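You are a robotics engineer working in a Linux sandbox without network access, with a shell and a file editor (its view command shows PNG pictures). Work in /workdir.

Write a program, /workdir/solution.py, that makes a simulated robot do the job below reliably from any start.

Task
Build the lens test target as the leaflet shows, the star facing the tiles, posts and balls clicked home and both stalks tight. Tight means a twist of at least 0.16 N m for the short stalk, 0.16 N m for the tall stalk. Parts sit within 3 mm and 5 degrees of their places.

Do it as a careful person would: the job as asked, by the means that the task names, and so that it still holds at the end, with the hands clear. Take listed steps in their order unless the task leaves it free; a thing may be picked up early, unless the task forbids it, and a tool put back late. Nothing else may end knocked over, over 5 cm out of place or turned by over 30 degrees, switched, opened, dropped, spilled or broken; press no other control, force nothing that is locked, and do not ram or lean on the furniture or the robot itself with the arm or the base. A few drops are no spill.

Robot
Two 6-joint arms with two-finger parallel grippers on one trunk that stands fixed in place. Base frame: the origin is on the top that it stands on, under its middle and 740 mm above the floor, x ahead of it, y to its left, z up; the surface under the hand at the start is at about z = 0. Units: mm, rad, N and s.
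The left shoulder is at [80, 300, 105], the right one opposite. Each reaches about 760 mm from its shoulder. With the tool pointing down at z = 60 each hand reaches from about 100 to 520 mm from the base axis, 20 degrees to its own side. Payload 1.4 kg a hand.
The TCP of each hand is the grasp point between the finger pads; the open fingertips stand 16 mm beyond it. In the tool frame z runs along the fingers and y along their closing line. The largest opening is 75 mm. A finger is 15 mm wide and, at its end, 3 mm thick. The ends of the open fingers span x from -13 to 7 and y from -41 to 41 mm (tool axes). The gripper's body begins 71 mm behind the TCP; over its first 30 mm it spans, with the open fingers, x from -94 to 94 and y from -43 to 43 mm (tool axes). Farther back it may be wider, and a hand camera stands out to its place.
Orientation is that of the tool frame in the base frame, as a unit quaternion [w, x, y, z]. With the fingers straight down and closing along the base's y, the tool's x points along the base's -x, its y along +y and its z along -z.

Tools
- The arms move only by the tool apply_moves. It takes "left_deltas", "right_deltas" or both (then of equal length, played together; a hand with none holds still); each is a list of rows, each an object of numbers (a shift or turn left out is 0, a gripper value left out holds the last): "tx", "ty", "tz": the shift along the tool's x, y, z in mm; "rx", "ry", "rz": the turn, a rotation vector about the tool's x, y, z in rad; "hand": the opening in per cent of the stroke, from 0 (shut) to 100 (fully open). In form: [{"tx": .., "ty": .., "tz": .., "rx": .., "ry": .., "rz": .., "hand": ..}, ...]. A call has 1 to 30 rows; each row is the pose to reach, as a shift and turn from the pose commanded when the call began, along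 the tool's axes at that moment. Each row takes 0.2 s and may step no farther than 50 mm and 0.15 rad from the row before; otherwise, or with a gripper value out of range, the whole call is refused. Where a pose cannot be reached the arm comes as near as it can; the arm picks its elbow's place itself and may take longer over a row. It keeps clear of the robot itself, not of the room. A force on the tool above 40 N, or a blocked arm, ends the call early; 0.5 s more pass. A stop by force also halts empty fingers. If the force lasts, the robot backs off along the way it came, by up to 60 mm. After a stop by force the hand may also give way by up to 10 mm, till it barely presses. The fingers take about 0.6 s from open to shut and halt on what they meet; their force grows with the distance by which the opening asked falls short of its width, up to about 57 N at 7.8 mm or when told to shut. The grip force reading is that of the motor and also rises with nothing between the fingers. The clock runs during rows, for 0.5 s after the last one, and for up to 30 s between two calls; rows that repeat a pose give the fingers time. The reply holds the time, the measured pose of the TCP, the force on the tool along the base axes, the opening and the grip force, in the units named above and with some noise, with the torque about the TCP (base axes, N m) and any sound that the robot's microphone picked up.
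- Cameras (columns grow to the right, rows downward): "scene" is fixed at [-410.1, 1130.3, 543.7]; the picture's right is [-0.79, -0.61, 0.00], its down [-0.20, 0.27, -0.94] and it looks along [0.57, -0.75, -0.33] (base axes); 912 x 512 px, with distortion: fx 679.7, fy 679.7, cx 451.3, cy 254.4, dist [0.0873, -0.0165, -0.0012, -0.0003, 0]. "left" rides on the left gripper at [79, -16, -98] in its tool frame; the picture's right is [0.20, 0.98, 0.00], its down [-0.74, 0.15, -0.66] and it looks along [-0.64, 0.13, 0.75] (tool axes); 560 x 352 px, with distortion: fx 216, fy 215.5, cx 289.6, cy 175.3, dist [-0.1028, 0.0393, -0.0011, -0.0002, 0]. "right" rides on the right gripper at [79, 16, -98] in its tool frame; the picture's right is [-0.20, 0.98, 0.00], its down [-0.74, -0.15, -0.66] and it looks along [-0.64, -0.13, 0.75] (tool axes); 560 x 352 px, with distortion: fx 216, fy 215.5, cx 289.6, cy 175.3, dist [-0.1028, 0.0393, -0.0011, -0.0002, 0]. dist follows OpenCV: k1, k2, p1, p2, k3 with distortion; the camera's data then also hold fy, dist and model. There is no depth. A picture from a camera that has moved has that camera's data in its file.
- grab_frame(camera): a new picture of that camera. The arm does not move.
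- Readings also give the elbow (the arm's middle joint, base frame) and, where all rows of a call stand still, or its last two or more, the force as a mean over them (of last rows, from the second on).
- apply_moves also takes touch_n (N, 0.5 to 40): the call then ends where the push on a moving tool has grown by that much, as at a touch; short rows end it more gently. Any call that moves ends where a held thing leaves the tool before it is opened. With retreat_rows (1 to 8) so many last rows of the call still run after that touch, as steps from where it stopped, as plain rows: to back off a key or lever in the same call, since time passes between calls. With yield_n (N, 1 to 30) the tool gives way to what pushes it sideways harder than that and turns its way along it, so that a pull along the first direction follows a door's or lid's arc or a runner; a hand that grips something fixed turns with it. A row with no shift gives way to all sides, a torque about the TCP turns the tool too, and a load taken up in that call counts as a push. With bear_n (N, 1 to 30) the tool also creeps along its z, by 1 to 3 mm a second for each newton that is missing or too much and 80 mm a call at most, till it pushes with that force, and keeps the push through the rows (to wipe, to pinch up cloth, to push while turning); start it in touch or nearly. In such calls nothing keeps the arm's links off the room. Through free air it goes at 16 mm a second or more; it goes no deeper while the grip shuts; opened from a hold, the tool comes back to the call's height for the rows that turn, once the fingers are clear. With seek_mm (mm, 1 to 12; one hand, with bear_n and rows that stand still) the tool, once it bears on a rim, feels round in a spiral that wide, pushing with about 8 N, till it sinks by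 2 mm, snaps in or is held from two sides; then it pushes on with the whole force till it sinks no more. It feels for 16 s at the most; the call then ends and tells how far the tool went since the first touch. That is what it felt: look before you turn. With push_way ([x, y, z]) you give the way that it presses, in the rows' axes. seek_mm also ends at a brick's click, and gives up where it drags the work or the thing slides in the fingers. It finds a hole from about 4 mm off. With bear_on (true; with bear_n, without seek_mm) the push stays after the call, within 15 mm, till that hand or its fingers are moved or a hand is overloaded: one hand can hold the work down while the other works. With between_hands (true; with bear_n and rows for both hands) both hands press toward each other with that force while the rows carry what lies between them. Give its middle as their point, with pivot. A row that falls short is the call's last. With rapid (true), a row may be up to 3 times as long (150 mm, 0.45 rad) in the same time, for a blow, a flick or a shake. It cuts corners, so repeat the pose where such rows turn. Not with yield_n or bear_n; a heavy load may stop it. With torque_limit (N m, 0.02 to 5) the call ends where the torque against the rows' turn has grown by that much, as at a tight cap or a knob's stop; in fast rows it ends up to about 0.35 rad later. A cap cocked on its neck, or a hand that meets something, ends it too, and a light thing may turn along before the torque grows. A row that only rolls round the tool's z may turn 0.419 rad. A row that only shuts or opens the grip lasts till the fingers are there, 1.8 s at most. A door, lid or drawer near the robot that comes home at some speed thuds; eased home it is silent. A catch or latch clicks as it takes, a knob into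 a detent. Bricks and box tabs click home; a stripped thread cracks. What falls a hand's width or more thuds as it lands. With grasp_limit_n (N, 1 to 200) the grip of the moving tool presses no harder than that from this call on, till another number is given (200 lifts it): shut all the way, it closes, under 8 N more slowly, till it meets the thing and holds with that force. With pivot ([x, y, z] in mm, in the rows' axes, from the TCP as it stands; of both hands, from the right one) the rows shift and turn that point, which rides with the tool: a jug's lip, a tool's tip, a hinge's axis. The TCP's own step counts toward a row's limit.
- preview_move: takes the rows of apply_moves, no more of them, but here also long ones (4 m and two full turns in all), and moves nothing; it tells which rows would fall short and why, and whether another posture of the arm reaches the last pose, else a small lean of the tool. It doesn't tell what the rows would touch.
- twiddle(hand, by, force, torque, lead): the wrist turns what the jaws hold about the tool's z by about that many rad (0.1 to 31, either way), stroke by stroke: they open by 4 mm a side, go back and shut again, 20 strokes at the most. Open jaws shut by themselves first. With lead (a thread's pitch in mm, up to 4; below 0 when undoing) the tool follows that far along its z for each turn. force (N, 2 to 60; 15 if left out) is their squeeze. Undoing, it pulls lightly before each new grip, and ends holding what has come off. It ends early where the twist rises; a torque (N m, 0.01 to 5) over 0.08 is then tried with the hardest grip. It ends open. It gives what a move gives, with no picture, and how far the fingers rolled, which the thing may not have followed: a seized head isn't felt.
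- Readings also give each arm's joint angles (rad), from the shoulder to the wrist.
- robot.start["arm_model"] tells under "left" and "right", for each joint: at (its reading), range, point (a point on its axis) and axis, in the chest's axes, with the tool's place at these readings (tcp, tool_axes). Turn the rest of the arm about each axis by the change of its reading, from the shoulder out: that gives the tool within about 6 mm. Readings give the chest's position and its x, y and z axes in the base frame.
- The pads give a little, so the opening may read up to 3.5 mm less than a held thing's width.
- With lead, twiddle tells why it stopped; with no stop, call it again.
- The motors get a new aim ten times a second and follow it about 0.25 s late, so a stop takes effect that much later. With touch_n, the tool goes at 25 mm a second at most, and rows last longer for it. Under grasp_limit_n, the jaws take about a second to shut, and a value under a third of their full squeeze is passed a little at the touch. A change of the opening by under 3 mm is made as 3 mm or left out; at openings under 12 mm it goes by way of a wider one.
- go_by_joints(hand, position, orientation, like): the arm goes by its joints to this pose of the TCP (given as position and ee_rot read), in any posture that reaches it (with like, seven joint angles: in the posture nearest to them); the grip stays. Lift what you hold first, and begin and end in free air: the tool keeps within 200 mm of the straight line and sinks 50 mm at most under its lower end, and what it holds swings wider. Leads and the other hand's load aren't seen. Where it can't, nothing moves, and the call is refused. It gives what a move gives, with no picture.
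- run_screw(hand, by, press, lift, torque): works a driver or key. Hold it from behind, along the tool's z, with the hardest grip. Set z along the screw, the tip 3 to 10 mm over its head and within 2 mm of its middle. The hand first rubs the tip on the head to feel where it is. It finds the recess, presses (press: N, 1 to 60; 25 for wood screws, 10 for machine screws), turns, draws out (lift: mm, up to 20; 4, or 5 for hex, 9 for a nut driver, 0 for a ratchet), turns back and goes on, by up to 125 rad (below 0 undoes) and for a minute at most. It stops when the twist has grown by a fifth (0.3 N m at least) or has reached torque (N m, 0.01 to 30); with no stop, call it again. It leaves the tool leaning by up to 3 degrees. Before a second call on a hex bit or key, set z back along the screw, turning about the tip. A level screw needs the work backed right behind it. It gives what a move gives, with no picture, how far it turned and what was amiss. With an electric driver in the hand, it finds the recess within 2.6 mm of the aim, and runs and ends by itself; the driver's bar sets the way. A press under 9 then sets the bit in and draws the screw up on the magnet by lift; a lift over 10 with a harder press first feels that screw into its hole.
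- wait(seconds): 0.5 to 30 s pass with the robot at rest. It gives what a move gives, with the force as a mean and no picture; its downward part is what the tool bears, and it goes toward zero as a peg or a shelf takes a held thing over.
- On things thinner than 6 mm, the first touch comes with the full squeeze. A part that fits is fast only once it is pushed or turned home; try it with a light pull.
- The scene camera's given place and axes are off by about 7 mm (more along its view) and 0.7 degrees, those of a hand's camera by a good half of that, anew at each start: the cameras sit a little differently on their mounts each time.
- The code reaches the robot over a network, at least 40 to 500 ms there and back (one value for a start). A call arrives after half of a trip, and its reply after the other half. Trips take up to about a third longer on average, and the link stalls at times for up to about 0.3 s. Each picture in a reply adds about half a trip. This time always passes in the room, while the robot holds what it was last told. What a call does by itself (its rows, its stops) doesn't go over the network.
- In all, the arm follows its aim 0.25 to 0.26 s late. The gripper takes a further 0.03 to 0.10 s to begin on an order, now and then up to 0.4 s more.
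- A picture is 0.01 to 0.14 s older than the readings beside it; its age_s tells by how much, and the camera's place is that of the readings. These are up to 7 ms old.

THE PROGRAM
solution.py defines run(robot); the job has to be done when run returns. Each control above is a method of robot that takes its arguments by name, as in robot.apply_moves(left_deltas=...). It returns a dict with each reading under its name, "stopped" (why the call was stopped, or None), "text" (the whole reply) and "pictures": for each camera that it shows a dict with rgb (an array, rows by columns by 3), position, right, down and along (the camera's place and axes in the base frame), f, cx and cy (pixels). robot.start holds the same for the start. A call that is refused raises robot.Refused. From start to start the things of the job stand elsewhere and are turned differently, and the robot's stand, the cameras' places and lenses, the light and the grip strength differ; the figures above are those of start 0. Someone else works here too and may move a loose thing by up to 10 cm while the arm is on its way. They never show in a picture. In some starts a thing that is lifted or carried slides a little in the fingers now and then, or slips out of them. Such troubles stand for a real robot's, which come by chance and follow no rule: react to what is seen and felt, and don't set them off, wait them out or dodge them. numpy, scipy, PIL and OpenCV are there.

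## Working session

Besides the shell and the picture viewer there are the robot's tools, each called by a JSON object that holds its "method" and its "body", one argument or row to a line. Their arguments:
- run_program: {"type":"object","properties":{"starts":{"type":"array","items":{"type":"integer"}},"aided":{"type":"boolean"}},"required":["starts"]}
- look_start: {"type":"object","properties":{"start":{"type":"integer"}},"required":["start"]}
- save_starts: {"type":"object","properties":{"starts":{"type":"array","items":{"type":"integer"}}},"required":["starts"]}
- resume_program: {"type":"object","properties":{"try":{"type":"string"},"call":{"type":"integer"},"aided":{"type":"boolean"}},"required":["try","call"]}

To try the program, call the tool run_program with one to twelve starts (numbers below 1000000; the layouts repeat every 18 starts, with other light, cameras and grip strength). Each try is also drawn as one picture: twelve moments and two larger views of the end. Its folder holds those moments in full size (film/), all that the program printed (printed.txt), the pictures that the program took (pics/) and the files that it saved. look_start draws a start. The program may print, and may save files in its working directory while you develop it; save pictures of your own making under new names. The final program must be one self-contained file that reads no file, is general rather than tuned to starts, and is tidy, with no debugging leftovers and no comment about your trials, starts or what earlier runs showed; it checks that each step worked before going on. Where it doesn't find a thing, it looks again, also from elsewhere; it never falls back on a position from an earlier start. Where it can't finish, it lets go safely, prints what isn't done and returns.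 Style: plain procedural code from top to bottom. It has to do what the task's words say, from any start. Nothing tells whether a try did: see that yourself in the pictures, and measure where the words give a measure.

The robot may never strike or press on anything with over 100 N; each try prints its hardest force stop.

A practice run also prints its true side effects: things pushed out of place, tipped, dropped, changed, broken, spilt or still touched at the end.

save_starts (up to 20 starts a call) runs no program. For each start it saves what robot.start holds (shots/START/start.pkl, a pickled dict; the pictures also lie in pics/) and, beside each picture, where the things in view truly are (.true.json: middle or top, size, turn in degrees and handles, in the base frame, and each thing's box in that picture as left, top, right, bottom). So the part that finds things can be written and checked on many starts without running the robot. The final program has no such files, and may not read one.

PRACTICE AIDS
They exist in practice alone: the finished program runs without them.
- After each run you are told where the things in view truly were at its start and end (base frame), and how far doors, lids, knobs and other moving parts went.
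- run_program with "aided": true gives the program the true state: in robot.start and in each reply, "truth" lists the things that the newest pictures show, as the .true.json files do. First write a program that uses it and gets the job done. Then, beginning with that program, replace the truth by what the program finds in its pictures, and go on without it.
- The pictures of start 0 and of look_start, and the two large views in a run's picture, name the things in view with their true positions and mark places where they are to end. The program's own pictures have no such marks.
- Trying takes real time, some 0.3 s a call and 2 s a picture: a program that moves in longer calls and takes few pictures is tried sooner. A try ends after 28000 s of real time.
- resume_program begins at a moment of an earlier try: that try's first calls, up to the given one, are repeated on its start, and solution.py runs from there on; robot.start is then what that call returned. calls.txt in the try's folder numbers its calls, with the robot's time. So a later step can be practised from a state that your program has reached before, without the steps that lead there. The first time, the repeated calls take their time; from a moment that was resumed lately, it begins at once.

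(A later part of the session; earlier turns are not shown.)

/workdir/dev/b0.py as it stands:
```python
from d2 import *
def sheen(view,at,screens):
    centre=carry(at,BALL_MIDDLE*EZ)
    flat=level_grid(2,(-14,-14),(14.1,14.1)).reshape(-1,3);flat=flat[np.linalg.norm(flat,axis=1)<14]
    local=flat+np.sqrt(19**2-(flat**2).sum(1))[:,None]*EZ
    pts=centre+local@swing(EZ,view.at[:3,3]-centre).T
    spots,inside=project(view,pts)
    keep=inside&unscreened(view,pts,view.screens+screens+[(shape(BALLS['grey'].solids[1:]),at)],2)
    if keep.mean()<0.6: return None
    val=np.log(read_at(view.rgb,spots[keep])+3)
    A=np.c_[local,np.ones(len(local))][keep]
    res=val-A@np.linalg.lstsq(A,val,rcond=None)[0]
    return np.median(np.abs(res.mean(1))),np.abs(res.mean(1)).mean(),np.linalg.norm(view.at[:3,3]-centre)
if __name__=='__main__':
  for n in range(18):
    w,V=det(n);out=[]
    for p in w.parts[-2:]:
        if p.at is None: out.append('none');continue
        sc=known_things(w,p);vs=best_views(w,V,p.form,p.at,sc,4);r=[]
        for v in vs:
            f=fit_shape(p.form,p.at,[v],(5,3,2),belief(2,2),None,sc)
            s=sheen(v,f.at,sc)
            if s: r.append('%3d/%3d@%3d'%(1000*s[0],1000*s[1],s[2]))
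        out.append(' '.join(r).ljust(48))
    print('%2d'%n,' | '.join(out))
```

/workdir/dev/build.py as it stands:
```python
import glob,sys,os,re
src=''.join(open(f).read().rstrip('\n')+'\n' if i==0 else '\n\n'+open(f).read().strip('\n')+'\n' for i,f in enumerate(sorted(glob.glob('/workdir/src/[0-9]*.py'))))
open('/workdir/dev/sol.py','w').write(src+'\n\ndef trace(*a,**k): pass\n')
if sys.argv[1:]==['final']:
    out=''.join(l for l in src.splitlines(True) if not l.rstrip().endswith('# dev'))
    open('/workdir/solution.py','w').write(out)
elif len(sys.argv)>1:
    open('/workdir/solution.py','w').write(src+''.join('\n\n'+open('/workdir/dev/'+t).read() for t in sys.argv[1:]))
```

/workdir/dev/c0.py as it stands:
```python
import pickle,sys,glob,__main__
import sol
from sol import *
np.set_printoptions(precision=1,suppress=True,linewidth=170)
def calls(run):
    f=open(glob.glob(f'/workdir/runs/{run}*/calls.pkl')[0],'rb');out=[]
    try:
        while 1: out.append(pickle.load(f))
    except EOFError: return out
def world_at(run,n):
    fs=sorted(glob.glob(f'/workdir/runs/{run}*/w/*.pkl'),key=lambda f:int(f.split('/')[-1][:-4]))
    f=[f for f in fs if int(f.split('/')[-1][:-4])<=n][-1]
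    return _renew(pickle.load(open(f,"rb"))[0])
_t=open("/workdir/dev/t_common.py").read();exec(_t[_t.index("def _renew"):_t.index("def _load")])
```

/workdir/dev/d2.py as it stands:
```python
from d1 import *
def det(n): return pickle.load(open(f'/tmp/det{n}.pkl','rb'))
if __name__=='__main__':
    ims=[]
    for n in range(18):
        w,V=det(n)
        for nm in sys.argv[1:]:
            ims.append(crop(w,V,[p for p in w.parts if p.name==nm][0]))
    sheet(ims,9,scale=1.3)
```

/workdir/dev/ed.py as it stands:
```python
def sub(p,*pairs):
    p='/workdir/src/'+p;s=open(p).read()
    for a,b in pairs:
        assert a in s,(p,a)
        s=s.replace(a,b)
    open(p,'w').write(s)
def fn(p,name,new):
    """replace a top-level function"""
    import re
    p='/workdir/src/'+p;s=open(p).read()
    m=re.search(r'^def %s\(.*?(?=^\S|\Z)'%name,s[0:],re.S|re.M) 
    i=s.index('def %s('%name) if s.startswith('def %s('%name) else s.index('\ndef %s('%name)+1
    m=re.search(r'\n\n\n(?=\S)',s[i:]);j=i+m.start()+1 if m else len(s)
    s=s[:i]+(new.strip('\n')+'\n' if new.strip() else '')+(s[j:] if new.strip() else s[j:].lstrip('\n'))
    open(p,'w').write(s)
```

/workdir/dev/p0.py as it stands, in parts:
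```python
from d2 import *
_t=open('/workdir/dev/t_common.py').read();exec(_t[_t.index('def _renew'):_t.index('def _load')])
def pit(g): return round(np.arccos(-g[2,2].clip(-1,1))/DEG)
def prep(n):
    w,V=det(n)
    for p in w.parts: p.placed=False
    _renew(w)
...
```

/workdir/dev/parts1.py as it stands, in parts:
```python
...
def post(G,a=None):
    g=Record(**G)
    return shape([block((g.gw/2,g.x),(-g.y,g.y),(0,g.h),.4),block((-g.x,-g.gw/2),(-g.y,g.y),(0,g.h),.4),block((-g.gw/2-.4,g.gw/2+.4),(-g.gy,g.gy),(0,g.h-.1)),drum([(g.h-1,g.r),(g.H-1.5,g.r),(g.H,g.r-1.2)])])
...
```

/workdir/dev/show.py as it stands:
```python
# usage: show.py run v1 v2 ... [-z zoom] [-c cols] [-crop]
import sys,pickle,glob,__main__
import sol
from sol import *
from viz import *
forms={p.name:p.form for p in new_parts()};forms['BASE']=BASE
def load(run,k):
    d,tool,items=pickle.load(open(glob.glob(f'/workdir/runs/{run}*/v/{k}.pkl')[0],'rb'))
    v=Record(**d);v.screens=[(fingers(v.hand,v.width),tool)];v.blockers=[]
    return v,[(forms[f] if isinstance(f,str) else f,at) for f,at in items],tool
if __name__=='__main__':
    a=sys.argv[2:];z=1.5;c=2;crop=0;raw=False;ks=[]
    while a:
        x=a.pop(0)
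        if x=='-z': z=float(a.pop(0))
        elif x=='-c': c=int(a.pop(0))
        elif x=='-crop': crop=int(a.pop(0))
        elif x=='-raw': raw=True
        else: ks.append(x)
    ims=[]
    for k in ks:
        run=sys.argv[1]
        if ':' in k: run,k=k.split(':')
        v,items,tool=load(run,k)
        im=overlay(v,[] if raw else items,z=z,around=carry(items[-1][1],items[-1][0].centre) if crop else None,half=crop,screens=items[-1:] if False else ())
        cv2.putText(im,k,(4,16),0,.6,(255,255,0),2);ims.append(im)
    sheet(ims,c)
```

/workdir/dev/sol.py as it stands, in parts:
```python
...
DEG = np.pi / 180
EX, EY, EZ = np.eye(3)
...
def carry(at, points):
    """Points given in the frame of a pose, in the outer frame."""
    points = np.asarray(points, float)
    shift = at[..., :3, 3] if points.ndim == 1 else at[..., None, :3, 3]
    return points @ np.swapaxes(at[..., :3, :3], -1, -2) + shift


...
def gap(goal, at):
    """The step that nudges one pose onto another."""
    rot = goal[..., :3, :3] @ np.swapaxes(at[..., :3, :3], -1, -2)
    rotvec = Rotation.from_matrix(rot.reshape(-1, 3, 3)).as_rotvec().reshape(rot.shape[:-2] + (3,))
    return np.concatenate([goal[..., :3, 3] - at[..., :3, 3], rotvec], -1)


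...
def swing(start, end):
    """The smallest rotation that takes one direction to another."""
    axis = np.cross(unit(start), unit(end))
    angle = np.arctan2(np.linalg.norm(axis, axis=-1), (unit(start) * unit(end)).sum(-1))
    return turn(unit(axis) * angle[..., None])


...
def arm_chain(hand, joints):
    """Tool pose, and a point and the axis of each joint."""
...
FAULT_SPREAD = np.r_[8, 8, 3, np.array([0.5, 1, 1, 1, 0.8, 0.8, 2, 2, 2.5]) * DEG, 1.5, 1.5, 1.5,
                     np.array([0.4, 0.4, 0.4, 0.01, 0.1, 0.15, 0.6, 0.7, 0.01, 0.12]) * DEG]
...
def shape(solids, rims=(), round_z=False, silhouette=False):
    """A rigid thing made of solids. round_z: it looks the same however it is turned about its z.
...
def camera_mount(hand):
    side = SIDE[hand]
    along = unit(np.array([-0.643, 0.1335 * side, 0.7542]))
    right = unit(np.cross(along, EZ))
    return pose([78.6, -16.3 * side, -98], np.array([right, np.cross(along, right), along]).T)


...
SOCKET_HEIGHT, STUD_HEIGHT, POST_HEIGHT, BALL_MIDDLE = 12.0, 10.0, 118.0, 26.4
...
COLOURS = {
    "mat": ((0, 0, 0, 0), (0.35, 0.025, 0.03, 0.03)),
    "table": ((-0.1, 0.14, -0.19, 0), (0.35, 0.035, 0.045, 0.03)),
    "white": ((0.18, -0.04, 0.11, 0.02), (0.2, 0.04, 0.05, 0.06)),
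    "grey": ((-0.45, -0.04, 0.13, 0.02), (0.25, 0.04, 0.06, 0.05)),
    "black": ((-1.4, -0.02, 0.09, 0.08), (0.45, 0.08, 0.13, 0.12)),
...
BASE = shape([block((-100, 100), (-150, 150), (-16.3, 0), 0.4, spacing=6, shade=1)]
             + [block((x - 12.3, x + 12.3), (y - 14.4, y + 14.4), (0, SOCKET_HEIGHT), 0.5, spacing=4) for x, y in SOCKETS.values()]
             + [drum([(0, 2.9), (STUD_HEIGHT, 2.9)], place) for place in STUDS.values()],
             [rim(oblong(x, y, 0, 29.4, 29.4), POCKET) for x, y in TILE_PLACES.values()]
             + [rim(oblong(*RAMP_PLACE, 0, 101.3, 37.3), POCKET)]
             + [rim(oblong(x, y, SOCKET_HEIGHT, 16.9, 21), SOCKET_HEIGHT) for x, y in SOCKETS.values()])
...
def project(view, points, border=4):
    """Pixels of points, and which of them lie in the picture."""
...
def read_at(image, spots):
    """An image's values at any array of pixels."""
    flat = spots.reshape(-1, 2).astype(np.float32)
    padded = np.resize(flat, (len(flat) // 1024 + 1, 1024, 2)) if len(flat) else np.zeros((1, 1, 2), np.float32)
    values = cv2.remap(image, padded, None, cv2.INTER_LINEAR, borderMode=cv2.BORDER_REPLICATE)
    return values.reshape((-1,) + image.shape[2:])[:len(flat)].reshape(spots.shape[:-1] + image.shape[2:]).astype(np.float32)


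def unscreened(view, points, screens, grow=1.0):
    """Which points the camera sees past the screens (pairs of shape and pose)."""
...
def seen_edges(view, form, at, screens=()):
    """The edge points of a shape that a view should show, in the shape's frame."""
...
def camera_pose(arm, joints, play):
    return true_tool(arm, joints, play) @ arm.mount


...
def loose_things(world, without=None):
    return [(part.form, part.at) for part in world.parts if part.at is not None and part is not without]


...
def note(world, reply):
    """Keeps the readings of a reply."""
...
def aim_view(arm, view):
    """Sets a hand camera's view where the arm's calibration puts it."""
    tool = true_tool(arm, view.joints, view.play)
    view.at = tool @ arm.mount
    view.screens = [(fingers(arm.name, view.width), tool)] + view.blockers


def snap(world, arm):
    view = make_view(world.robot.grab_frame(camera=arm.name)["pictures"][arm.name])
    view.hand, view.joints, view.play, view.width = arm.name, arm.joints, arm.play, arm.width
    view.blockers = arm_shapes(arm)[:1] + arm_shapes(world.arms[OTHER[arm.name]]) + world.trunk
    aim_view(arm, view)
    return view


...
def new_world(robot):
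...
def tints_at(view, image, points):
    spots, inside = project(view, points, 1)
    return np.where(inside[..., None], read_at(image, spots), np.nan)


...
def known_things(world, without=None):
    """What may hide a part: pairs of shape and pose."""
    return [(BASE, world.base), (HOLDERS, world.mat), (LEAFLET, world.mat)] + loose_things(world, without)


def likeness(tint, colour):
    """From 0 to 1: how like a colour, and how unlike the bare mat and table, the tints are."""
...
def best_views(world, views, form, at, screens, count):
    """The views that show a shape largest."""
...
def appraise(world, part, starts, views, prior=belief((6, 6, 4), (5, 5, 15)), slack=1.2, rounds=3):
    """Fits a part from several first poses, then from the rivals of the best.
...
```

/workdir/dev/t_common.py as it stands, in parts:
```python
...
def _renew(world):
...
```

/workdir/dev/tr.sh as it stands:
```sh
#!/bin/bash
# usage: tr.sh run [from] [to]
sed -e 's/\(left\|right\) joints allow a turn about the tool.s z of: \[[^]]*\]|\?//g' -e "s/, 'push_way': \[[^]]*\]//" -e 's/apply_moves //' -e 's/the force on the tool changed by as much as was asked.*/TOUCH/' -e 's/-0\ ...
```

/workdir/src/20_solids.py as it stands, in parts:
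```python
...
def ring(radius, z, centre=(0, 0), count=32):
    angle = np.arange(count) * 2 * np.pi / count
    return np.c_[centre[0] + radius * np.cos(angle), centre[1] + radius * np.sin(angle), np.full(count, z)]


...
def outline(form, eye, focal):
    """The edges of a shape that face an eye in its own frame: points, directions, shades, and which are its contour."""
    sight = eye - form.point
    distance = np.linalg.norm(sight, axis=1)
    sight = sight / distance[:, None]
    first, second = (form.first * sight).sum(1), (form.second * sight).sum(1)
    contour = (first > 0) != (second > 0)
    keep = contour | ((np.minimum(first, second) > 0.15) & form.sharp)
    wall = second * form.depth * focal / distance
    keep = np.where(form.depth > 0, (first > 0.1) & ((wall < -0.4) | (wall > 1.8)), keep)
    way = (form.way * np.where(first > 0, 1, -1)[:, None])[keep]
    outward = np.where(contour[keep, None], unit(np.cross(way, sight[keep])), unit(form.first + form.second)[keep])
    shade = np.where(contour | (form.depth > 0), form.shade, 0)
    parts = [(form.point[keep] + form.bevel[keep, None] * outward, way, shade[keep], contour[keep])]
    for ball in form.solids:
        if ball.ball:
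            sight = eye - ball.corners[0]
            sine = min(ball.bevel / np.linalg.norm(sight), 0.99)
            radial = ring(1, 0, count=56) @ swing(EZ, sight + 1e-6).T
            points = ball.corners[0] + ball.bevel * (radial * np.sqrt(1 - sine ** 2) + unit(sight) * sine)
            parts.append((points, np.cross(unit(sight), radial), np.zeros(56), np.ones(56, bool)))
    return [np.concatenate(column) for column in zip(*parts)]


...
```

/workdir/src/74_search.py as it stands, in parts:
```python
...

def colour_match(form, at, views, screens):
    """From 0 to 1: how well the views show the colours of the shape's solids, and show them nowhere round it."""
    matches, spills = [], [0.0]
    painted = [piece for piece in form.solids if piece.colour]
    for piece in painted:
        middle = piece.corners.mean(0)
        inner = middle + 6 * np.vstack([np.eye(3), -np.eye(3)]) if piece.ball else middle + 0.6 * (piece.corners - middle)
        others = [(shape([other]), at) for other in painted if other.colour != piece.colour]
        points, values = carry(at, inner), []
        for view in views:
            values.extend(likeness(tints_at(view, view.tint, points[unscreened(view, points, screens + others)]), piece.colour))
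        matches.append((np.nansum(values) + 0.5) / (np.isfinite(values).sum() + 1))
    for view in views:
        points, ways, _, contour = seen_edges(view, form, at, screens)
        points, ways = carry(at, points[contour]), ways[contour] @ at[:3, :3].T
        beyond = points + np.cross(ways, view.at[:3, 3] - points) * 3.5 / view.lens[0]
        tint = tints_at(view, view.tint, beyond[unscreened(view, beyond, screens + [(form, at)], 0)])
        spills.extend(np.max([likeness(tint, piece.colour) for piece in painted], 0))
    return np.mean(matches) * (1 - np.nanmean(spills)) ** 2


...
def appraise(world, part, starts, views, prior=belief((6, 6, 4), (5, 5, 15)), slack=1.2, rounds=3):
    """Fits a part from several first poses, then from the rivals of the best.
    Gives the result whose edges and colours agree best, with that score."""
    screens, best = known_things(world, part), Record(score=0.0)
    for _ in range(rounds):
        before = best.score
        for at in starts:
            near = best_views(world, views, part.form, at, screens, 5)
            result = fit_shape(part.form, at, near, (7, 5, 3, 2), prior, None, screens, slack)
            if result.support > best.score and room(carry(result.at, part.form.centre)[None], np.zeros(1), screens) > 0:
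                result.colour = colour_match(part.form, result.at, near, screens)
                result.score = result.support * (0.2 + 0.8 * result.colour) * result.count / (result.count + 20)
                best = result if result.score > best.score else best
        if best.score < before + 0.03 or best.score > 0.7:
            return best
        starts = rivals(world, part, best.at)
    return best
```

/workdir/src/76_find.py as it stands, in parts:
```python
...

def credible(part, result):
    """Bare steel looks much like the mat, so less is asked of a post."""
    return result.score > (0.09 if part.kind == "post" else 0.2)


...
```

```bash
cd /workdir/dev; export OMP_NUM_THREADS=1; python3 - <<'E'
s=open('d2.py').read()
s=s.replace("def det(n): return pickle.load(open(f'/tmp/det{n}.pkl','rb'))","""_t=open('/workdir/dev/t_common.py').read();exec(_t[_t.index('def _renew'):_t.index('def _load')])
def det(n):
    w,V=pickle.load(open(f'/tmp/det{n}.pkl','rb'))
    for p in w.parts: p.placed=False
    return _renew(w),V""")
open('d2.py','w').write(s)
E
python3 b0.py 2>&1 | tail -20
```

```text
 0 255/340@272 150/199@361 201/271@404 145/206@443  |  23/ 27@317  17/ 21@359  11/ 12@328  13/ 15@374 
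 1 257/288@335 212/243@343 146/201@370 177/210@395  |  10/ 12@317  32/ 36@403  32/ 38@422  27/ 35@416 
 2 none |  13/ 18@389  33/ 38@373  30/ 38@368  23/ 25@380 
 3 152/179@317 164/201@346 156/176@350 135/159@356  |  91/117@325  13/ 16@316  17/ 18@359  29/ 36@394 
 4 189/237@350 176/226@341 116/156@446 171/222@383  |  22/ 25@314  23/ 27@369  10/ 14@340  21/ 25@379 
 5 117/148@354 189/217@329 142/169@340 197/227@360  |  13/ 18@322  21/ 28@357  26/ 32@352  28/ 33@353 
 6 171/231@289 147/186@349 184/219@355 117/151@377  |  10/ 11@317  27/ 30@339  15/ 17@346  11/ 16@446 
 7 205/274@368 162/218@441 135/189@469 133/152@663  |  10/ 13@302  20/ 25@315  16/ 18@362  17/ 19@410 
 8 144/202@291 131/153@339 142/153@374 112/138@381  |  17/ 17@273  34/ 41@381  19/ 25@365  35/ 45@423 
 9 193/210@335 147/207@336 159/195@355 135/193@375  |  19/ 24@311  24/ 28@371  14/ 18@341  26/ 31@346 
10 227/271@319 158/207@365 140/187@430 144/176@425  |  16/ 21@358  27/ 31@381  18/ 20@422  17/ 20@308 
11 177/207@316 171/226@324 211/231@378 128/166@430  |  13/ 17@330  12/ 16@325   9/ 12@361  16/ 19@353 
12 170/234@302 151/201@352 208/229@400 129/192@448  |  16/ 21@292  29/ 34@395  32/ 39@403  27/ 32@415 
13 175/225@335 169/206@363 186/224@397 178/219@400  |  22/ 29@341  12/ 14@331  17/ 20@369  15/ 17@458 
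14 145/199@318 141/170@370 152/177@373 163/195@346  |  11/ 14@279  19/ 27@357  27/ 30@408  18/ 25@440 
15 176/217@305 182/255@338 126/152@440 104/134@438  |  12/ 15@331  10/ 12@343  19/ 20@407  27/ 32@410 
16 125/146@339 121/152@329 162/195@382 132/143@383  |  14/ 18@341  20/ 22@394  26/ 32@398  20/ 24@371 
17 182/244@336 237/292@337 223/265@411 195/245@418  |  19/ 25@297  20/ 22@372  23/ 27@400  18/ 22@324 
```

```bash
cd /workdir/dev; export OMP_NUM_THREADS=1; cat > b1.py <<'E'
from d2 import *
import collections
np.set_printoptions(precision=2,suppress=True,linewidth=170)
D=collections.defaultdict(list);T=collections.defaultdict(list)
for n in range(18):
    w,V=det(n)
    for p in w.parts:
        if p.at is None or p.kind=='tile' and p.name[:4] not in('blac','grey','whit'): continue
        sc=known_things(w,p);r=appraise(w,p,[p.at],V,rounds=1)
        if not r.score: continue
        near=best_views(w,V,p.form,r.at,sc,5)
        D[p.name].append((r.score,r.support,r.colour))
        painted=[q for q in p.form.solids if q.colour]
        for piece in painted:
            middle=piece.corners.mean(0)
            inner = middle + 6 * np.vstack([np.eye(3), -np.eye(3)]) if piece.ball else middle + 0.6 * (piece.corners - middle)
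            others = [(shape([o]), r.at) for o in painted if o.colour != piece.colour]
            pts=carry(r.at,inner)
            for v in near: T[p.name,piece.colour].extend(tints_at(v,v.tint,pts[unscreened(v,pts,sc+others)]))
for k,v in D.items(): print(k.ljust(12),'min',np.min(v,0),'med',np.median(v,0))
for k,v in T.items():
    v=np.array(v);v=v[np.isfinite(v).all(1)]
    print(k,len(v),np.median(v,0),(np.percentile(v,84,0)-np.percentile(v,16,0))/2,'like %.2f'%likeness(v,k[1]).mean(),COLOURS[k[1]][0])
E
python3 b1.py 2>&1 | tail -40
```

```text
black tile   min [0.33 0.43 0.77] med [0.71 0.84 0.87]
grey tile    min [0.51 0.79 0.59] med [0.66 0.89 0.72]
white tile   min [0.55 0.67 0.7 ] med [0.61 0.77 0.82]
right post   min [0.12 0.37 0.15] med [0.18 0.52 0.2 ]
left post    min [0.11 0.36 0.1 ] med [0.18 0.54 0.19]
star chart   min [0.23 0.51 0.33] med [0.44 0.65 0.61]
rail         min [0.66 0.83 0.67] med [0.73 0.9  0.78]
ramp         min [0.25 0.59 0.29] med [0.33 0.68 0.35]
short stalk  min [0.4  0.6  0.58] med [0.54 0.75 0.68]
tall stalk   min [0.45 0.64 0.59] med [0.54 0.76 0.7 ]
mirror ball  min [0.37 0.6  0.43] med [0.41 0.72 0.55]
grey ball    min [0.5  0.71 0.64] med [0.64 0.85 0.75]
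('black tile', 'black') 692 [-1.29 -0.04  0.14  0.06] [0.22 0.03 0.03 0.05] like 0.95 (-1.4, -0.02, 0.09, 0.08)
('grey tile', 'grey') 667 [-0.42 -0.05  0.15  0.03] [0.33 0.02 0.03 0.03] like 0.77 (-0.45, -0.04, 0.13, 0.02)
('white tile', 'white') 711 [ 0.23 -0.04  0.11  0.03] [0.24 0.01 0.02 0.03] like 0.83 (0.18, -0.04, 0.11, 0.02)
('right post', 'steel') 1849 [-0.38 -0.    0.01  0.05] [0.2  0.02 0.03 0.04] like 0.46 (-0.5, 0, 0.02, 0.06)
('left post', 'steel') 1570 [-0.38 -0.    0.01  0.04] [0.21 0.02 0.04 0.04] like 0.42 (-0.5, 0, 0.02, 0.06)
('star chart', 'print') 495 [-0.22 -0.02  0.07  0.06] [0.24 0.02 0.02 0.04] like 0.76 (-0.35, -0.02, 0.08, 0.09)
('rail', 'orange') 693 [-0.39  0.59 -0.52  0.02] [0.22 0.05 0.19 0.04] like 0.81 (-0.45, 0.59, -0.55, 0.03)
('ramp', 'walnut') 330 [-0.89  0.29 -0.35  0.03] [0.18 0.04 0.06 0.02] like 0.87 (-0.85, 0.28, -0.35, 0.03)
('ramp', 'scale') 685 [ 0.24 -0.04  0.12  0.04] [0.15 0.02 0.02 0.04] like 0.89 (0.12, -0.03, 0.09, 0.07)
('short stalk', 'brass') 11222 [-0.55  0.24 -0.98  0.07] [0.25 0.05 0.28 0.04] like 0.80 (-0.5, 0.23, -0.95, 0.08)
('tall stalk', 'black') 10937 [-1.42 -0.02  0.09  0.1 ] [0.3  0.03 0.07 0.05] like 0.92 (-1.4, -0.02, 0.09, 0.08)
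('mirror ball', 'mirror') 492 [-0.32 -0.02  0.07  0.1 ] [0.24 0.01 0.03 0.04] like 0.79 (-0.38, 0.01, 0.03, 0.11)
('mirror ball', 'black') 2106 [-1.39  0.    0.05  0.14] [0.35 0.05 0.09 0.05] like 0.78 (-1.4, -0.02, 0.09, 0.08)
('grey ball', 'grey') 522 [-0.43 -0.05  0.15  0.01] [0.17 0.01 0.02 0.  ] like 0.96 (-0.45, -0.04, 0.13, 0.02)
('grey ball', 'black') 2162 [-1.37 -0.02  0.08  0.14] [0.36 0.05 0.08 0.06] like 0.82 (-1.4, -0.02, 0.09, 0.08)
```

```bash
cd /workdir/dev; export OMP_NUM_THREADS=1; grep -n "contour" ../src/*.py | grep -v "20_solids" | cut -c1-170; python3 - <<'E'
from ed import *
sub('20_solids.py',("shade[keep], contour[keep])]","shade[keep], (contour & (form.depth == 0))[keep])]"))
sub('74_search.py',('''def colour_match(form, at, views, screens):''','''def glitters(form, at, views, screens):
    """Whether the brightness on a ball departs from smooth shading, as on a mirror; None if too little of it shows."""
    flat = np.vstack([ring(radius, 0, count=3 * radius) for radius in range(2, 15, 2)])
    cap, centre = flat + np.sqrt(19 ** 2 - (flat ** 2).sum(1, keepdims=True)) * EZ, carry(at, BALL_MIDDLE * EZ)
    misses = []
    for view in views:
        points = centre + cap @ swing(EZ, view.at[:3, 3] - centre).T
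        spots, seen = project(view, points)
        seen &= unscreened(view, points, view.screens + screens + [(shape(form.solids[1:]), at)], 2)
        if seen.mean() > 0.5:
            light, terms = np.log(read_at(view.rgb, spots[seen]) + 3).mean(1), np.c_[cap, np.ones(len(cap))][seen]
            misses.append(np.median(np.abs(light - terms @ np.linalg.lstsq(terms, light, rcond=None)[0])))
    return bool(np.median(misses) > 0.065) if misses else None


def colour_match(form, at, views, screens):'''),
('''    painted = [piece for piece in form.solids if piece.colour]
''','''    painted = [piece for piece in form.solids if piece.colour]
    if painted[0].ball and glitters(form, at, views, screens) is (painted[0].colour != "mirror"):
        return 0.0
'''),
("Record(score=0.0)","Record(score=0.0, support=0.0)"))
fn('76_find.py','credible','''def credible(part, result):
    """Bare steel looks much like the mat, so less is asked of a post. Clear edges make up for a doubtful colour."""
    return result.score > (0.09 if part.kind == "post" else 0.2) or result.support > 0.65 and result.colour > 0.1
''')
E
python3 build.py; python3 b1.py 2>&1 | head -12 | tail -6; W=170 ./tr.sh 027_start25 234 392 | grep -v "settle\|creep\|   > {}" | cut -c1-170 | tail -75
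```

```text
../src/40_vision.py:48:    points, ways, shades, contour = outline(form, eye, view.lens[0])
../src/40_vision.py:53:    return points[keep], ways[keep], shades[keep], contour[keep]
../src/74_search.py:94:        points, ways, _, contour = seen_edges(view, form, at, screens)
../src/74_search.py:95:        points, ways = carry(at, points[contour]), ways[contour] @ at[:3, :3].T
rail         min [0.68 0.83 0.7 ] med [0.74 0.9  0.81]
ramp         min [0.42 0.59 0.65] med [0.53 0.68 0.75]
short stalk  min [0.4  0.6  0.58] med [0.54 0.75 0.68]
tall stalk   min [0.45 0.64 0.59] med [0.54 0.76 0.7 ]
mirror ball  min [0.37 0.6  0.43] med [0.41 0.72 0.55]
grey ball    min [0.5  0.71 0.64] med [0.64 0.85 0.75]
259   press 14 [-1.7 -1.2 20.2] joints off [4.1 -4.9 -15.5 3.6 -9.3 -1.3] trim [2.9 17.1 -8.2] lead 27.72
260   press 18 [-1.1 0.1 24.4] joints off [3.2 -8.5 -4.2 -1.1 -7.4 1.5] trim [4.0 24.5 -9.6] lead 34.66
261   press 22 [-0.3 1.4 26.1] joints off [0.2 -13.9 11.5 -13.8 -3.2 1.4] trim [17.7 27.7 -11.0] lead 42.33
262 over [2.9 1.3 4.6 0.4 -0.8 0] F [-3.2 -2.4 2.6] -> 4.81
263 over [3.0 1.5 21.5 0.3 -0.6 0] F [-4.9 -4.8 -3.3] -> 21.52
265 base 0.32 67 [-7.3 -1.8 -4.3 -0.3 1.3 0.1] <v61>
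265 base 0.73 181 [-2.1 -0.2 -0.1 0.1 0.3 -0.1] <v62>
265 in hand 0.62 210 [-2.2 -0.8 0.1 -0.5 1.7 -0.8] free 0.62 [-2.2 -0.8 0.1 -0.5 1.7 -0.8] <v63>
265 witness <v64>
270 over [0 0.2 6.9 0.2 -0.3 -0.1] F [-3.1 -3.7 -0.2] -> 6.91
271 over [0.4 -0.4 6.2 0.4 -0.6 -0.1] F [1.1 2.4 12.2] -> 10.67
272   press 5 [-3.6 -3.4 10.7] joints off [-0.1 -12.7 -6.1 5.0 -2.3 4.3] trim [-5.0 2.3 -4.3] lead 9.91
273   press 10 [-0.9 -0.5 19.8] joints off [-0.4 -16.2 -3.6 0.3 -1.5 2.6] trim [-5.3 3.8 -6.9] lead 18.67
274   press 14 [-2.7 1.0 23.2] joints off [1.5 -7.1 -17.1 12.0 -7.0 2.5] trim [-17.3 10.7 -9.4] lead 26.34
275   press 18 [-3.2 -0.1 24.6] joints off [0.1 -4.7 -16.2 9.1 -5.6 2.9] trim [-26.3 16.3 -12.3] lead 31.87
276   press 22 [-2.7 -0.3 27.8] joints off [0.1 -6.1 -8.3 0 -5.1 1.8] trim [-26.3 21.5 -14.0] lead 37.91
277 over [3.9 0.3 6.1 0.1 -0.8 0] F [-6.6 -5.3 1.3] -> 6.11
278 over [3.8 0 23.8 0 -0.7 0] F [-5.6 -5.8 -5.1] -> 23.79
283 over [-0.9 -0.9 7.0 0.2 -0.4 -0.2] F [3.9 3.9 7.2] -> 9.20
289 over [-1.0 -0.4 6.8 0 0 0] F [3.5 3.0 7.3] -> 9.05
292 base 0.24 71 [-1.2 3.2 -0.4 0.4 0.2 0.1] <v65>
292 base 0.73 183 [-2.0 0 -0.1 0.1 0.2 -0.1] <v66>
292 in hand 0.63 214 [-5.0 -1.0 0.5 -0.8 2.9 -0.4] free 0.63 [-4.9 -1.0 0.5 -0.8 2.8 -0.3] <v67>
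292 witness <v68>
297 over [-0.6 -0.1 3.1 0.1 -0.2 0.1] F [1.1 1.0 -0.1] -> 3.13
298 over [-0.3 -0.4 1.6 0.1 -0.4 0.1] F [3.5 4.3 6.6] -> 3.71
299   press 5 [-3.9 -2.8 4.7] joints off [2.2 -8.3 5.8 -5.3 -8.9 1.1] trim [5.3 8.9 -1.1] lead 11.18
300   press 10 [2.1 2.8 13.5] joints off [2.2 -5.5 -4.1 1.5 -9.2 4.1] trim [3.9 18.0 -5.2] lead 23.58
301   press 14 [-2.4 -2.9 16.3] joints off [1.5 3.7 -21.0 14.8 -7.6 4.6] trim [-10.9 25.7 -9.8] lead 32.24
302   press 18 [-0.8 0.5 21.2] joints off [1.4 -1.1 -12.4 9.8 -8.3 4.7] trim [-20.7 34.0 -14.4] lead 38.16
303   press 22 [-1.0 -1.6 22.8] joints off [5.9 -2.9 -3.3 0.4 -10.9 7.0] trim [-21.1 44.9 -21.4] lead 45.06
304 over [0.5 0 1.6 -0.4 -0.8 0.4] F [-1.6 -0.9 -2.8] -> 1.59
305 over [0.2 0.4 1.9 -0.4 -0.8 0.5] F [-0.9 -0.4 0.4] -> 1.89
309 base 0.73 285 [-2.1 -0.2 0 0.1 0.3 -0.1] <v69>
309 base 0.53 185 [-6.4 3.2 -4.4 -0.4 1.6 0.3] <v70>
309 seated right post 0.69 215 free 0.67 [0 0 0.2 -0.2 0 -0.3] <v71>
309 approach right 0.79 [0.5 0 -0.9]
311 get clear 2
314 base 0.51 186 [-3.0 3.6 -1.4 -0.3 0.5 0.6] <v72>
318   press 4 [-5.4 -6.2 -2.9] joints off [0.1 7.5 -11.0 22.4 9.2 6.8] trim [-22.4 -9.2 -6.8] lead 8.22
319   press 8 [-4.9 -4.9 -0.5] joints off [-1.2 12.4 -16.0 20.9 4.1 6.0] trim [-43.3 -13.3 -12.7] lead 11.78
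320   press 12 [-4.0 -3.3 4.2] joints off [1.3 10.6 -13.6 5.4 -9.0 0.4] trim [-48.7 -4.3 -13.1] lead 16.08
321   press 16 [0.1 1.4 13.3] joints off [0.8 3.4 -2.5 -6.7 -9.7 2.9] trim [-42.0 5.4 -16.0] lead 23.24
322   press 20 [0.2 1.0 18.2] joints off [1.4 5.9 -11.1 17.7 -1.8 2.2] trim [-59.7 7.2 -18.2] lead 32.39
323 == saved left post
323 PLAN left post left 0.76 direct [-2.8 0 91.4] [0.7 0 -0.7]
327 spot left post 0.15 0.70 [-0.1 2.9 -0.5 0.8 -0.2 1.0] <v73>
330    > {'touch_n': 12} F [-1.3 1.3 1.4] w 35.80 
333 in hand 0.63 86 [0.6 -1.1 0.7 -1.0 -0.5 0.7] free 0.76 [8.2 -1.5 0.2 -1.3 -5.6 0.7] <v74>
334 TROUBLE left post the left arm was held up (it fell short)
334 == saved left post
336 in hand 0.80 94 [1.2 1.6 0.1 0.8 -0.6 0.6] free 0.89 [2.4 3.3 -1.0 4.1 -2.9 1.5] <v75>
338 over [1.2 2.5 1.2 0.4 -0.8 0] F [-5.2 -0.9 6.3] -> 2.59
341 == saved left post
341 PLAN left post left 0.12 direct [0.0 1.7 72.6] [0.0 -0.3 -1.0]
341 get clear 2
344 spot left post 0.17 0.52 [1.3 -0.4 0 -0.2 -0.3 4.2] <v76>
346    > {'touch_n': 12} F [-0.6 0.5 0.9] w 32.20 
350 in hand 0.67 114 [0 0 -0.1 -0.2 0 -0.1] free 0.67 [-0.1 0.1 0.1 -0.4 -0.3 -0.2] <v77>
355 base 0.68 225 [-2.5 -0.4 0.2 -0.1 -0.2 -0.5] <v78>
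355 base 0.61 251 [-5.8 1.3 -6.7 -0.4 0.7 -0.6] <v79>
355 in hand 0.72 209 [-0.2 0.8 0.5 -0.3 -0.1 -0.1] free 0.72 [-0.2 0.8 0.6 -0.4 -0.1 -0.1] <v80>
355 witness <v81>
360 over [-0.1 0.2 5.9 -0.2 0 0] F [0.9 0.4 1.3] -> 5.94
361 over [0.2 0.5 0.4 -0.1 0.1 -0.1] F [2.5 -0.7 7.1] -> 1.90
362   press 5 [2.2 -0.9 9.3] joints off [1.9 -5.7 1.6 -2.9 -1.3 -2.3] trim [2.9 1.3 2.3] lead 5.51
363   press 10 [-3.1 0.3 11.1] joints off [3.3 -0.6 -7.3 4.4 -1.5 -3.8] trim [-1.5 2.8 6.1] lead 11.55
364   press 14 [-2.5 1.8 13.6] joints off [2.0 -1.4 -5.0 3.8 -1.8 -4.5] trim [-5.3 4.6 10.6] lead 15.23
366 over [-0.2 0.4 0.1 -0.1 0.2 -0.3] F [-2.9 1.3 -2.1] -> 07
368 == saved star chart
368 PLAN star chart right 3.08 direct [-3.2 -4.8 91.6] [0.0 0.9 -0.5]
372 spot star chart 0.14 0.39 [-1.9 1.0 0.2 1.2 0.4 0.8] <v82>
377    > {'touch_n': 12} F [6.9 -4.7 5.8] w 19.80 
385 TROUBLE star chart the fingers did not get the star chart
385 == saved star chart
```

```bash
cd /workdir/dev; export OMP_NUM_THREADS=1; sed -n 77,134p ../src/72_base.py; sed -n 1,22p ../src/72_base.py; cat > k0.py <<'E'
from c0 import *
for run in sys.argv[1:]:
  for n in (51,99999):
    w=world_at(run,n)
    for a in w.arms.values():
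        ms=np.array([gap(s.base,camera_pose(a,s.joints,s.play)@s.seen)/[1,1,1,DEG,DEG,DEG] for s in a.sightings])
        print(run,n,a.name,len(ms),'rms',np.sqrt((ms**2).mean(0)),'z',(a.fault/FAULT_SPREAD)[:24],'mount',gap(a.mount,camera_mount(a.name))/[1,1,1,DEG,DEG,DEG])
E
python3 k0.py 027_start25 027_start21 | cut -c1-260; python3 show.py 027_start25 61 65 70 82
```

```text
    return pose(grid[i, j], turn(yaws[yaw] * EZ))


def likely_turns(view, base):
    """The few poses of the base, turned about the camera, whose outline best parts dark from light."""
    edge = BASE.solids[0].edges[::3]
    edge = edge[np.abs(edge[:, 2] + 0.4) < 0.01]
    outward = edge[:, 6:9] * [1, 1, 0] + edge[:, 9:12] * [1, 1, 0]
    steps = itertools.product(np.arange(-0.14, 0.15, 0.02), np.arange(-0.14, 0.15, 0.02), np.arange(-0.2, 0.21, 0.04))
    poses = view.at @ pose(rot=turn(list(steps))) @ inverse(view.at) @ base
    image = plate_likeness(tints(view))
    inner, outer = (tints_at(view, image, carry(poses, edge[:, :3] + out * outward))[..., 0] for out in (-7, 14))
    return poses[np.argsort(-mean_seen((inner - outer).T, 8))[[0, 4, 12]]]


def sight_base(world, arm, view, wide=False):
    """Fits the base in one view. A good fit joins the arm's sightings."""
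    aim_view(arm, view)
    prior, screens = belief(15, 3), loose_things(world)
    if len(seen_edges(view, BASE, world.base, screens)[0]) < (200 if wide else 60):
        return
    if wide:
        result = fits(BASE, likely_turns(view, world.base), [view], (10, 7, 5, 3, 2), prior)
    else:
        result = fit_shape(BASE, world.base, [view], (6, 4, 3, 2), prior, None, screens)
    if result.support > 0.45 and result.count >= 60:
        arm.sightings.append(Record(joints=view.joints, play=view.play, base=world.base, seen=inverse(view.at) @ result.at,
                                    noise=np.linalg.inv(result.info + prior)))


def resight(world, views, wide=False):
    """Calibrates both arms anew on these views."""
    for arm in world.arms.values():
        arm.sightings = []
        for view in views:
            if view.hand == arm.name:
                sight_base(world, arm, view, wide)
        calibrate(arm)
    for view in views:
        aim_view(world.arms[view.hand], view)


def calibrate_on_base(world, views):
    """Finds the base, and with it the faults of both arms and the colour of the mat in their cameras."""
    world.base = guess_base(views)
    for wide in (True, True, False):
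        resight(world, views, wide)
        drift = np.mean([gap(mounts(arm)[0] @ world.base, world.base) for arm in world.arms.values()], 0)
        world.base[:] = nudge(world.base, -drift * [1, 1, 0, 0, 0, 1])
        for arm in world.arms.values():
            calibrate(arm)
    for view in views:
        aim_view(world.arms[view.hand], view)
    world.mat = world.base
    mat = level_grid(10, MAT.low + 20, MAT.high - 20).reshape(-1, 3) + MAT.high[2] * EZ
    mat = carry(world.mat, mat[np.abs(mat[:, 1]) > BASE.high[1] + 30])
    for arm in world.arms.values():
        arm.white = np.nanmedian(np.vstack([tints_at(view, tints(view), mat) for view in views if view.hand == arm.name]), 0)[1:3]


# ---------------------------------------------------------------- finding the base and calibrating on it

def measure_mount(arm, views):
    """Finds from the fingers' outline how the camera sits on the gripper."""
    views = [Record(**dict(vars(view), at=camera_mount(arm.name), screens=[])) for view in views]
    same = [view for view in views if abs(view.width - views[0].width) < 0.5][:3]
    anchor, prior = np.eye(4), belief(4, 0.4)
    starts = pose(list(itertools.product((-4, 0, 4), (-3, 3), (-4, 0, 4))))
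    at = fits(fingers(arm.name, views[0].width), starts, same, (12, 8, 5, 3), prior, anchor).at
    for view in views:
        result = fit_shape(fingers(arm.name, view.width), at, [view], (3, 2), prior, anchor)
        if result.support > 0.5:
            at, anchor, prior = result.at, result.at, prior + result.info
    arm.mount = inverse(at) @ camera_mount(arm.name)


def level_grid(step, low, high):
    x, y = np.meshgrid(np.arange(low[0], high[0], step), np.arange(low[1], high[1], step), indexing="ij")
    return np.stack([x, y, 0 * x], -1).astype(float)

027_start25 51 left 7 rms [1.  0.9 0.9 0.7 0.4 0.4] z [ 2.2 -0.2 -0.   0.7 -1.3 -0.5 -0.5  0.3  0.9  0.6  0.5 -0.9  0.3  0.5 -0.9  0.  -0.   0.   0.   0.7  0.8  0.8 -0.   0. ] mount [-0.4 -0.7  4.3  0.2 -0.5  0. ]
027_start25 51 right 6 rms [2.1 2.6 5.2 1.2 0.7 0.4] z [-1.6  0.4  0.3  0.5 -0.2  0.2  0.2 -0.2 -0.1 -1.2 -1.1  0.2 -0.   0.6 -0.2 -0.1 -0.2 -0.2  0.   2.1  0.1  0.3  0.8  0. ] mount [-2.1 -0.5  1.2  0.  -0.5 -0.1]
027_start25 99999 left 48 rms [2.  1.6 0.7 0.3 0.2 0.2] z [ 2.1 -0.1 -1.   0.5 -1.3 -0.5 -0.5  0.3 -0.2  1.   0.5 -0.9 -0.3  0.3 -0.6  0.3  0.1  0.1  0.   0.6  1.   0.4  0.1  0. ] mount [-0.4 -0.7  4.3  0.2 -0.5  0. ]
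027_start25 99999 right 39 rms [1.4 1.6 2.  0.5 0.4 0.2] z [-1.6  0.6 -0.1  0.4 -0.7  0.   0.   0.2 -0.4 -1.  -0.9  0.4 -0.   0.2 -0.1 -0.3 -0.6 -0.1  0.   0.7  0.2  0.5  1.6  0. ] mount [-2.1 -0.5  1.2  0.  -0.5 -0.1]
027_start21 51 left 9 rms [0.7 2.3 1.1 0.4 0.1 0.1] z [-0.4 -0.2  0.1 -0.5 -1.2 -0.  -0.   0.1  0.2 -0.4  0.5 -0.5 -0.2  0.4 -0.1  0.3  0.3 -0.   0.   0.8  0.7  0.6  1.1  0. ] mount [-0.5  2.6 -2.6  0.  -0.2  0.1]
027_start21 51 right 5 rms [1.  1.2 0.6 0.3 0.2 0.2] z [ 0.6  0.2  0.   0.4 -0.5  0.1  0.1 -0.2  0.6  0.6 -0.7 -1.4 -0.  -0.1  0.1  0.4  0.4  0.2  0.   0.2  0.7 -0.1  0.5  0. ] mount [-2.7 -0.2  4.6 -0.1 -0.   0. ]
027_start21 99999 left 34 rms [0.6 1.4 0.7 0.2 0.1 0.1] z [-0.5 -0.1 -0.1 -0.3 -1.1 -0.  -0.   0.4 -0.  -0.3  0.5 -0.4  0.   0.1 -0.3  0.3  0.1  0.1  0.   0.5  0.7  0.5  1.   0. ] mount [-0.5  2.6 -2.6  0.  -0.2  0.1]
027_start21 99999 right 13 rms [0.8 1.  0.7 0.2 0.2 0.3] z [ 0.8  0.  -0.1  0.3 -0.3  0.3  0.3 -0.1  0.   0.9 -0.7 -1.4  0.1  0.1 -0.2  0.   0.2  0.2  0.   0.4  0.5  0.5  0.7  0. ] mount [-2.7 -0.2  4.6 -0.1 -0.   0. ]
```

View /tmp/a.png

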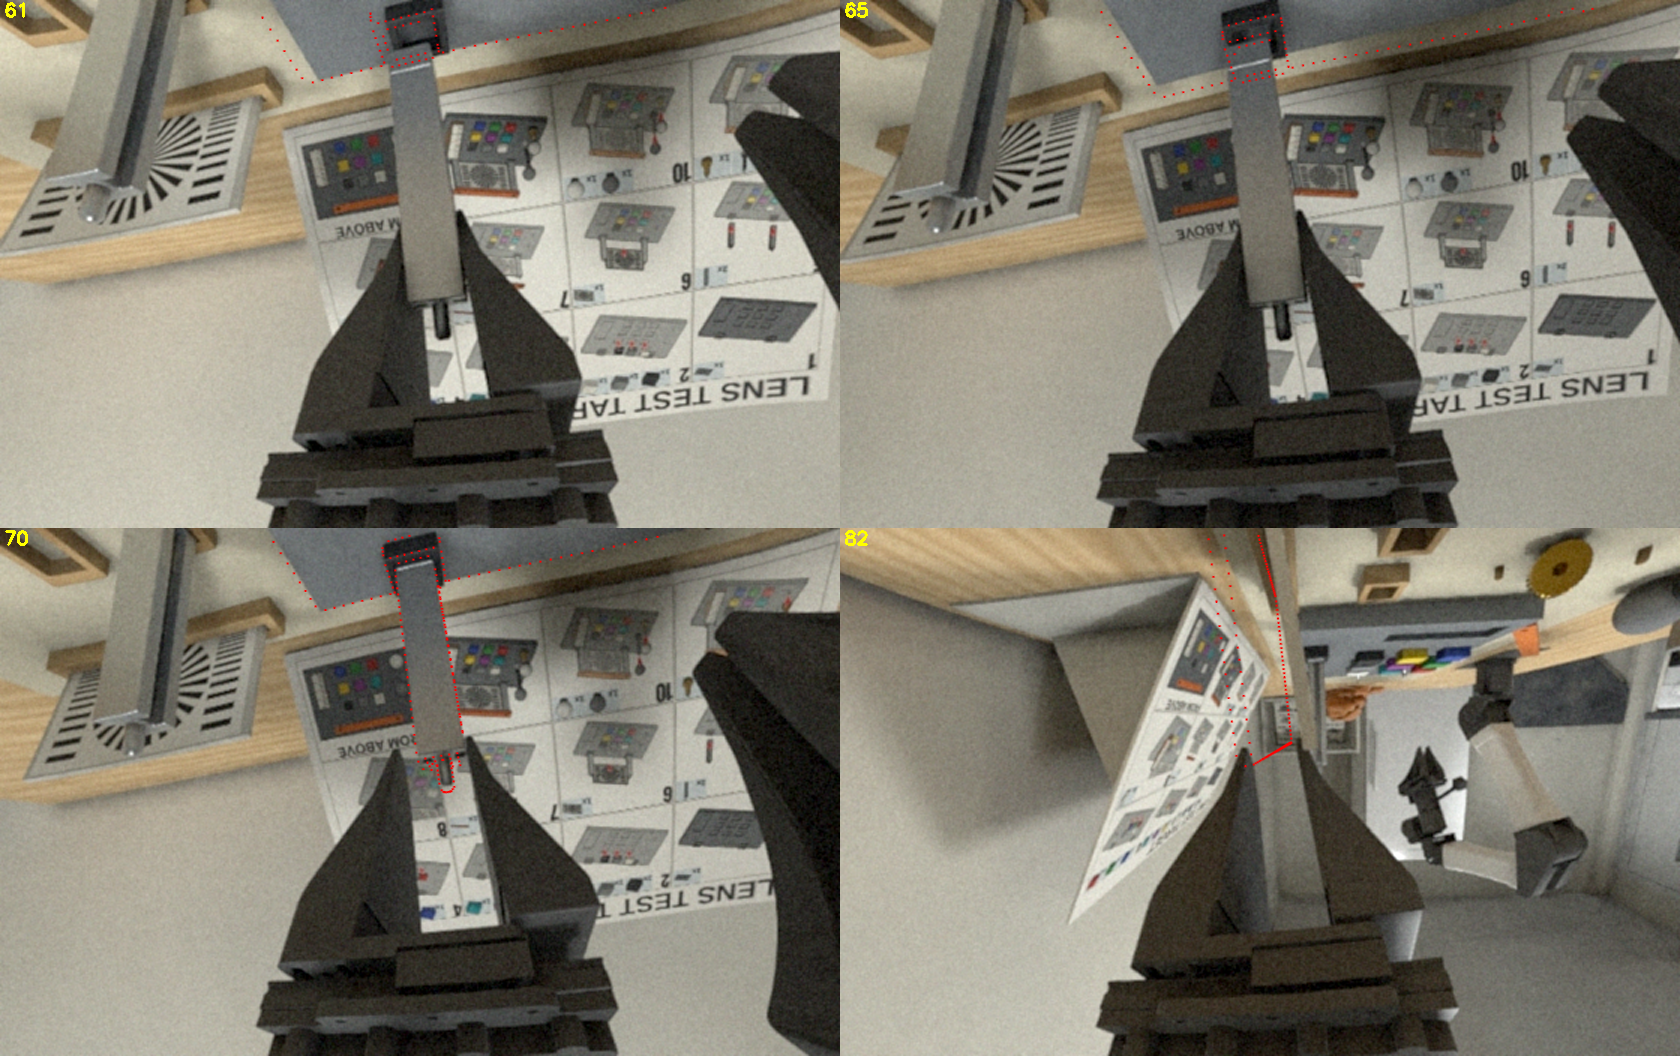

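```bash
cd /workdir/dev; export OMP_NUM_THREADS=1; cat > sv2.py <<'E'
# rebuild the survey of a run from its pictures
from c0 import *
import json,os
from PIL import Image
def survey_views(run):
    d=glob.glob(f'/workdir/runs/{run}*/')[0];C=calls(run)
    class R: start=None
    fs=sorted(glob.glob(d+'pics/*.json'),key=lambda f:int(f.split('/')[-1].split('_')[0]))
    R.start=C[0][3];w=new_world(R);V=[];k=0
    grabs=[f for f in fs]
    for n,name,kw,r in C:
        if name=='grab_frame':
            hand=kw['camera'];arm=w.arms[hand]
            while k<len(fs):
                j=json.load(open(fs[k]));k+=1
                if hand in fs[k-1] and np.linalg.norm(np.array(j['position'])-(arm_chain(hand,arm.joints)[0]@camera_mount(hand))[:3,3])<6: break
            pic=dict(j,rgb=np.array(Image.open(fs[k-1][:-4]+'png').convert('RGB')))
            R.grab_frame=lambda camera:{'pictures':{camera:pic}}
            V.append(snap(w,arm))
            if len(V)==20: return w,V
        else: note(w,r)
if __name__=='__main__':
    run=sys.argv[1];w,V=survey_views(run);W=world_at(run,99999);W0=world_at(run,51)
    for a in w.arms.values():
        a.mount=W.arms[a.name].mount
        for s in W0.arms[a.name].sightings:
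            k=[i for i,v in enumerate(V) if v.hand==a.name and np.abs(v.joints-s.joints).max()<0.01]
            print(a.name,k,'first',gap(s.base,camera_pose(W0.arms[a.name],s.joints,s.play)@s.seen)/[1,1,1,DEG,DEG,DEG],'final',gap(s.base,camera_pose(W.arms[a.name],s.joints,s.play)@s.seen)/[1,1,1,DEG,DEG,DEG],'sd',np.sqrt(np.diag(s.noise))/[1,1,1,DEG,DEG,DEG])
E
cat ../runs/027_start25/pics/*_right.json | head -c 600; echo; python3 sv2.py 027_start25
```

```text
{"position": [319.5, -281.1, 229.1], "right": [0.2074, 0.9782, 0.0023], "down": [0.7403, -0.1585, 0.6534], "along": [0.6395, -0.1338, -0.757], "f": 216.0, "cx": 289.6, "cy": 175.3, "fy": 215.5, "dist": [-0.1028, 0.0393, -0.0011, -0.0002, 0], "model": "radial", "age_s": 0.022}{"position": [43.3, -182.4, 290.3], "right": [-0.0157, 0.8396, 0.543], "down": [0.7214, -0.3665, 0.5876], "along": [0.6923, 0.4009, -0.5999], "f": 216.0, "cx": 289.6, "cy": 175.3, "fy": 215.5, "dist": [-0.1028, 0.0393, -0.0011, -0.0002, 0], "model": "radial", "age_s": 0.024}{"position": [374.3, -95.4, 330.1], "right": [0.9
left [0] first [ 0.4  0.7 -0.3  0.  -0.1 -0. ] final [ 1.5  0.3 -0.4  0.1 -0.2 -0. ] sd [0.3 0.1 0.3 0.1 0.1 0.1]
left [1] first [ 0.4 -0.6  0.1 -0.  -0.2 -0.1] final [ 1.2 -1.5  0.4  0.  -0.1 -0.1] sd [0.1 0.1 0.3 0.1 0.2 0.1]
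left [2] first [ 0.2 -0.1  0.1 -0.  -0.1 -0. ] final [ 1.1 -1.4  0.5  0.  -0.  -0.1] sd [0.2 0.1 0.5 0.2 0.3 0.1]
left [3] first [-0.   0.1  0.2  0.   0.1  0. ] final [ 1.5 -0.9  1.   0.   0.1 -0. ] sd [0.1 0.1 0.2 0.1 0.2 0.1]
left [5] first [ 0.2 -1.3 -0.1 -0.3  0.2  0.1] final [ 1.5 -1.8  1.1 -0.3  0.2 -0. ] sd [0.3 0.7 0.5 0.1 0.1 0.2]
left [6] first [ 2.5  1.8 -2.3  1.9 -1.   1. ] final [ 3.   1.4 -2.2  2.1 -1.   0.9] sd [0.3 0.9 0.5 0.1 0.1 0.1]
left [8] first [-0.4  0.3 -0.   0.  -0.  -0. ] final [ 0.4 -1.5 -0.4 -0.   0.1 -0.1] sd [0.1 0.1 0.2 0.1 0.1 0.1]
right [10] first [ 0.7  0.4 -0.6  0.  -0.2  0.2] final [ 1.7 -0.3  0.   0.2  0.1  0.1] sd [0.5 0.4 0.5 0.1 0.1 0.1]
right [11] first [ 0.7  2.7 -2.4  2.9  1.   0.5] final [-1.5  4.  -7.9  2.9  2.2  0.9] sd [0.2 0.2 0.5 0.5 0.3 0.1]
right [12] first [ 4.4 -4.4 12.   0.3 -0.9 -0.1] final [ 3.8 -3.7  8.8  0.5 -0.   0.1] sd [1.8 1.4 4.  0.7 2.  0.8]
right [13] first [ 1.9 -1.   1.7 -0.2 -0.7 -0.6] final [ 2.2 -2.2  1.1 -0.3 -0.6 -0.3] sd [0.5 1.4 1.3 0.5 0.5 0.3]
right [16] first [ 1.4  3.5 -3.1 -0.4 -0.6 -0.6] final [-0.1  3.7  1.2  0.4 -0.3 -0.2] sd [2.  4.4 4.8 2.5 0.6 0.9]
right [18] first [-0.4 -0.8  0.4 -0.1  0.2 -0.2] final [ 1.2 -0.6  0.4  0.1 -0.  -0.1] sd [0.1 0.1 0.2 0.1 0.1 0.1]
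```

```bash
cd /workdir/dev; export OMP_NUM_THREADS=1; cat > k1.py <<'E'
from sv2 import *
run=sys.argv[1];w,V=survey_views(run);W=world_at(run,99999);W0=world_at(run,51);ims=[]
for k in map(int,sys.argv[2:]):
    v=V[k];a=W0.arms[v.hand];aim_view(a,v);im=cv2.cvtColor(v.rgb,cv2.COLOR_RGB2BGR).copy()
    s=[s for s in a.sightings if np.abs(v.joints-s.joints).max()<0.01]
    for at,c in ((W0.base,(0,255,0)),)+(((v.at@s[0].seen,(0,0,255)),) if s else ()):
        for p in project(v,carry(at,seen_edges(v,BASE,at,loose_things(W0))[0]))[0]: im[int(round(p[1])),int(round(p[0]))]=c
    cv2.putText(im,str(k),(3,14),0,0.5,(0,255,255),1);ims.append(im)
cv2.imwrite('/tmp/a.png',np.vstack([np.hstack(ims[i:i+3]) for i in range(0,len(ims),3)]))
E
python3 k1.py 027_start25 10 11 12 13 16 18
```

```text
(no output)
```

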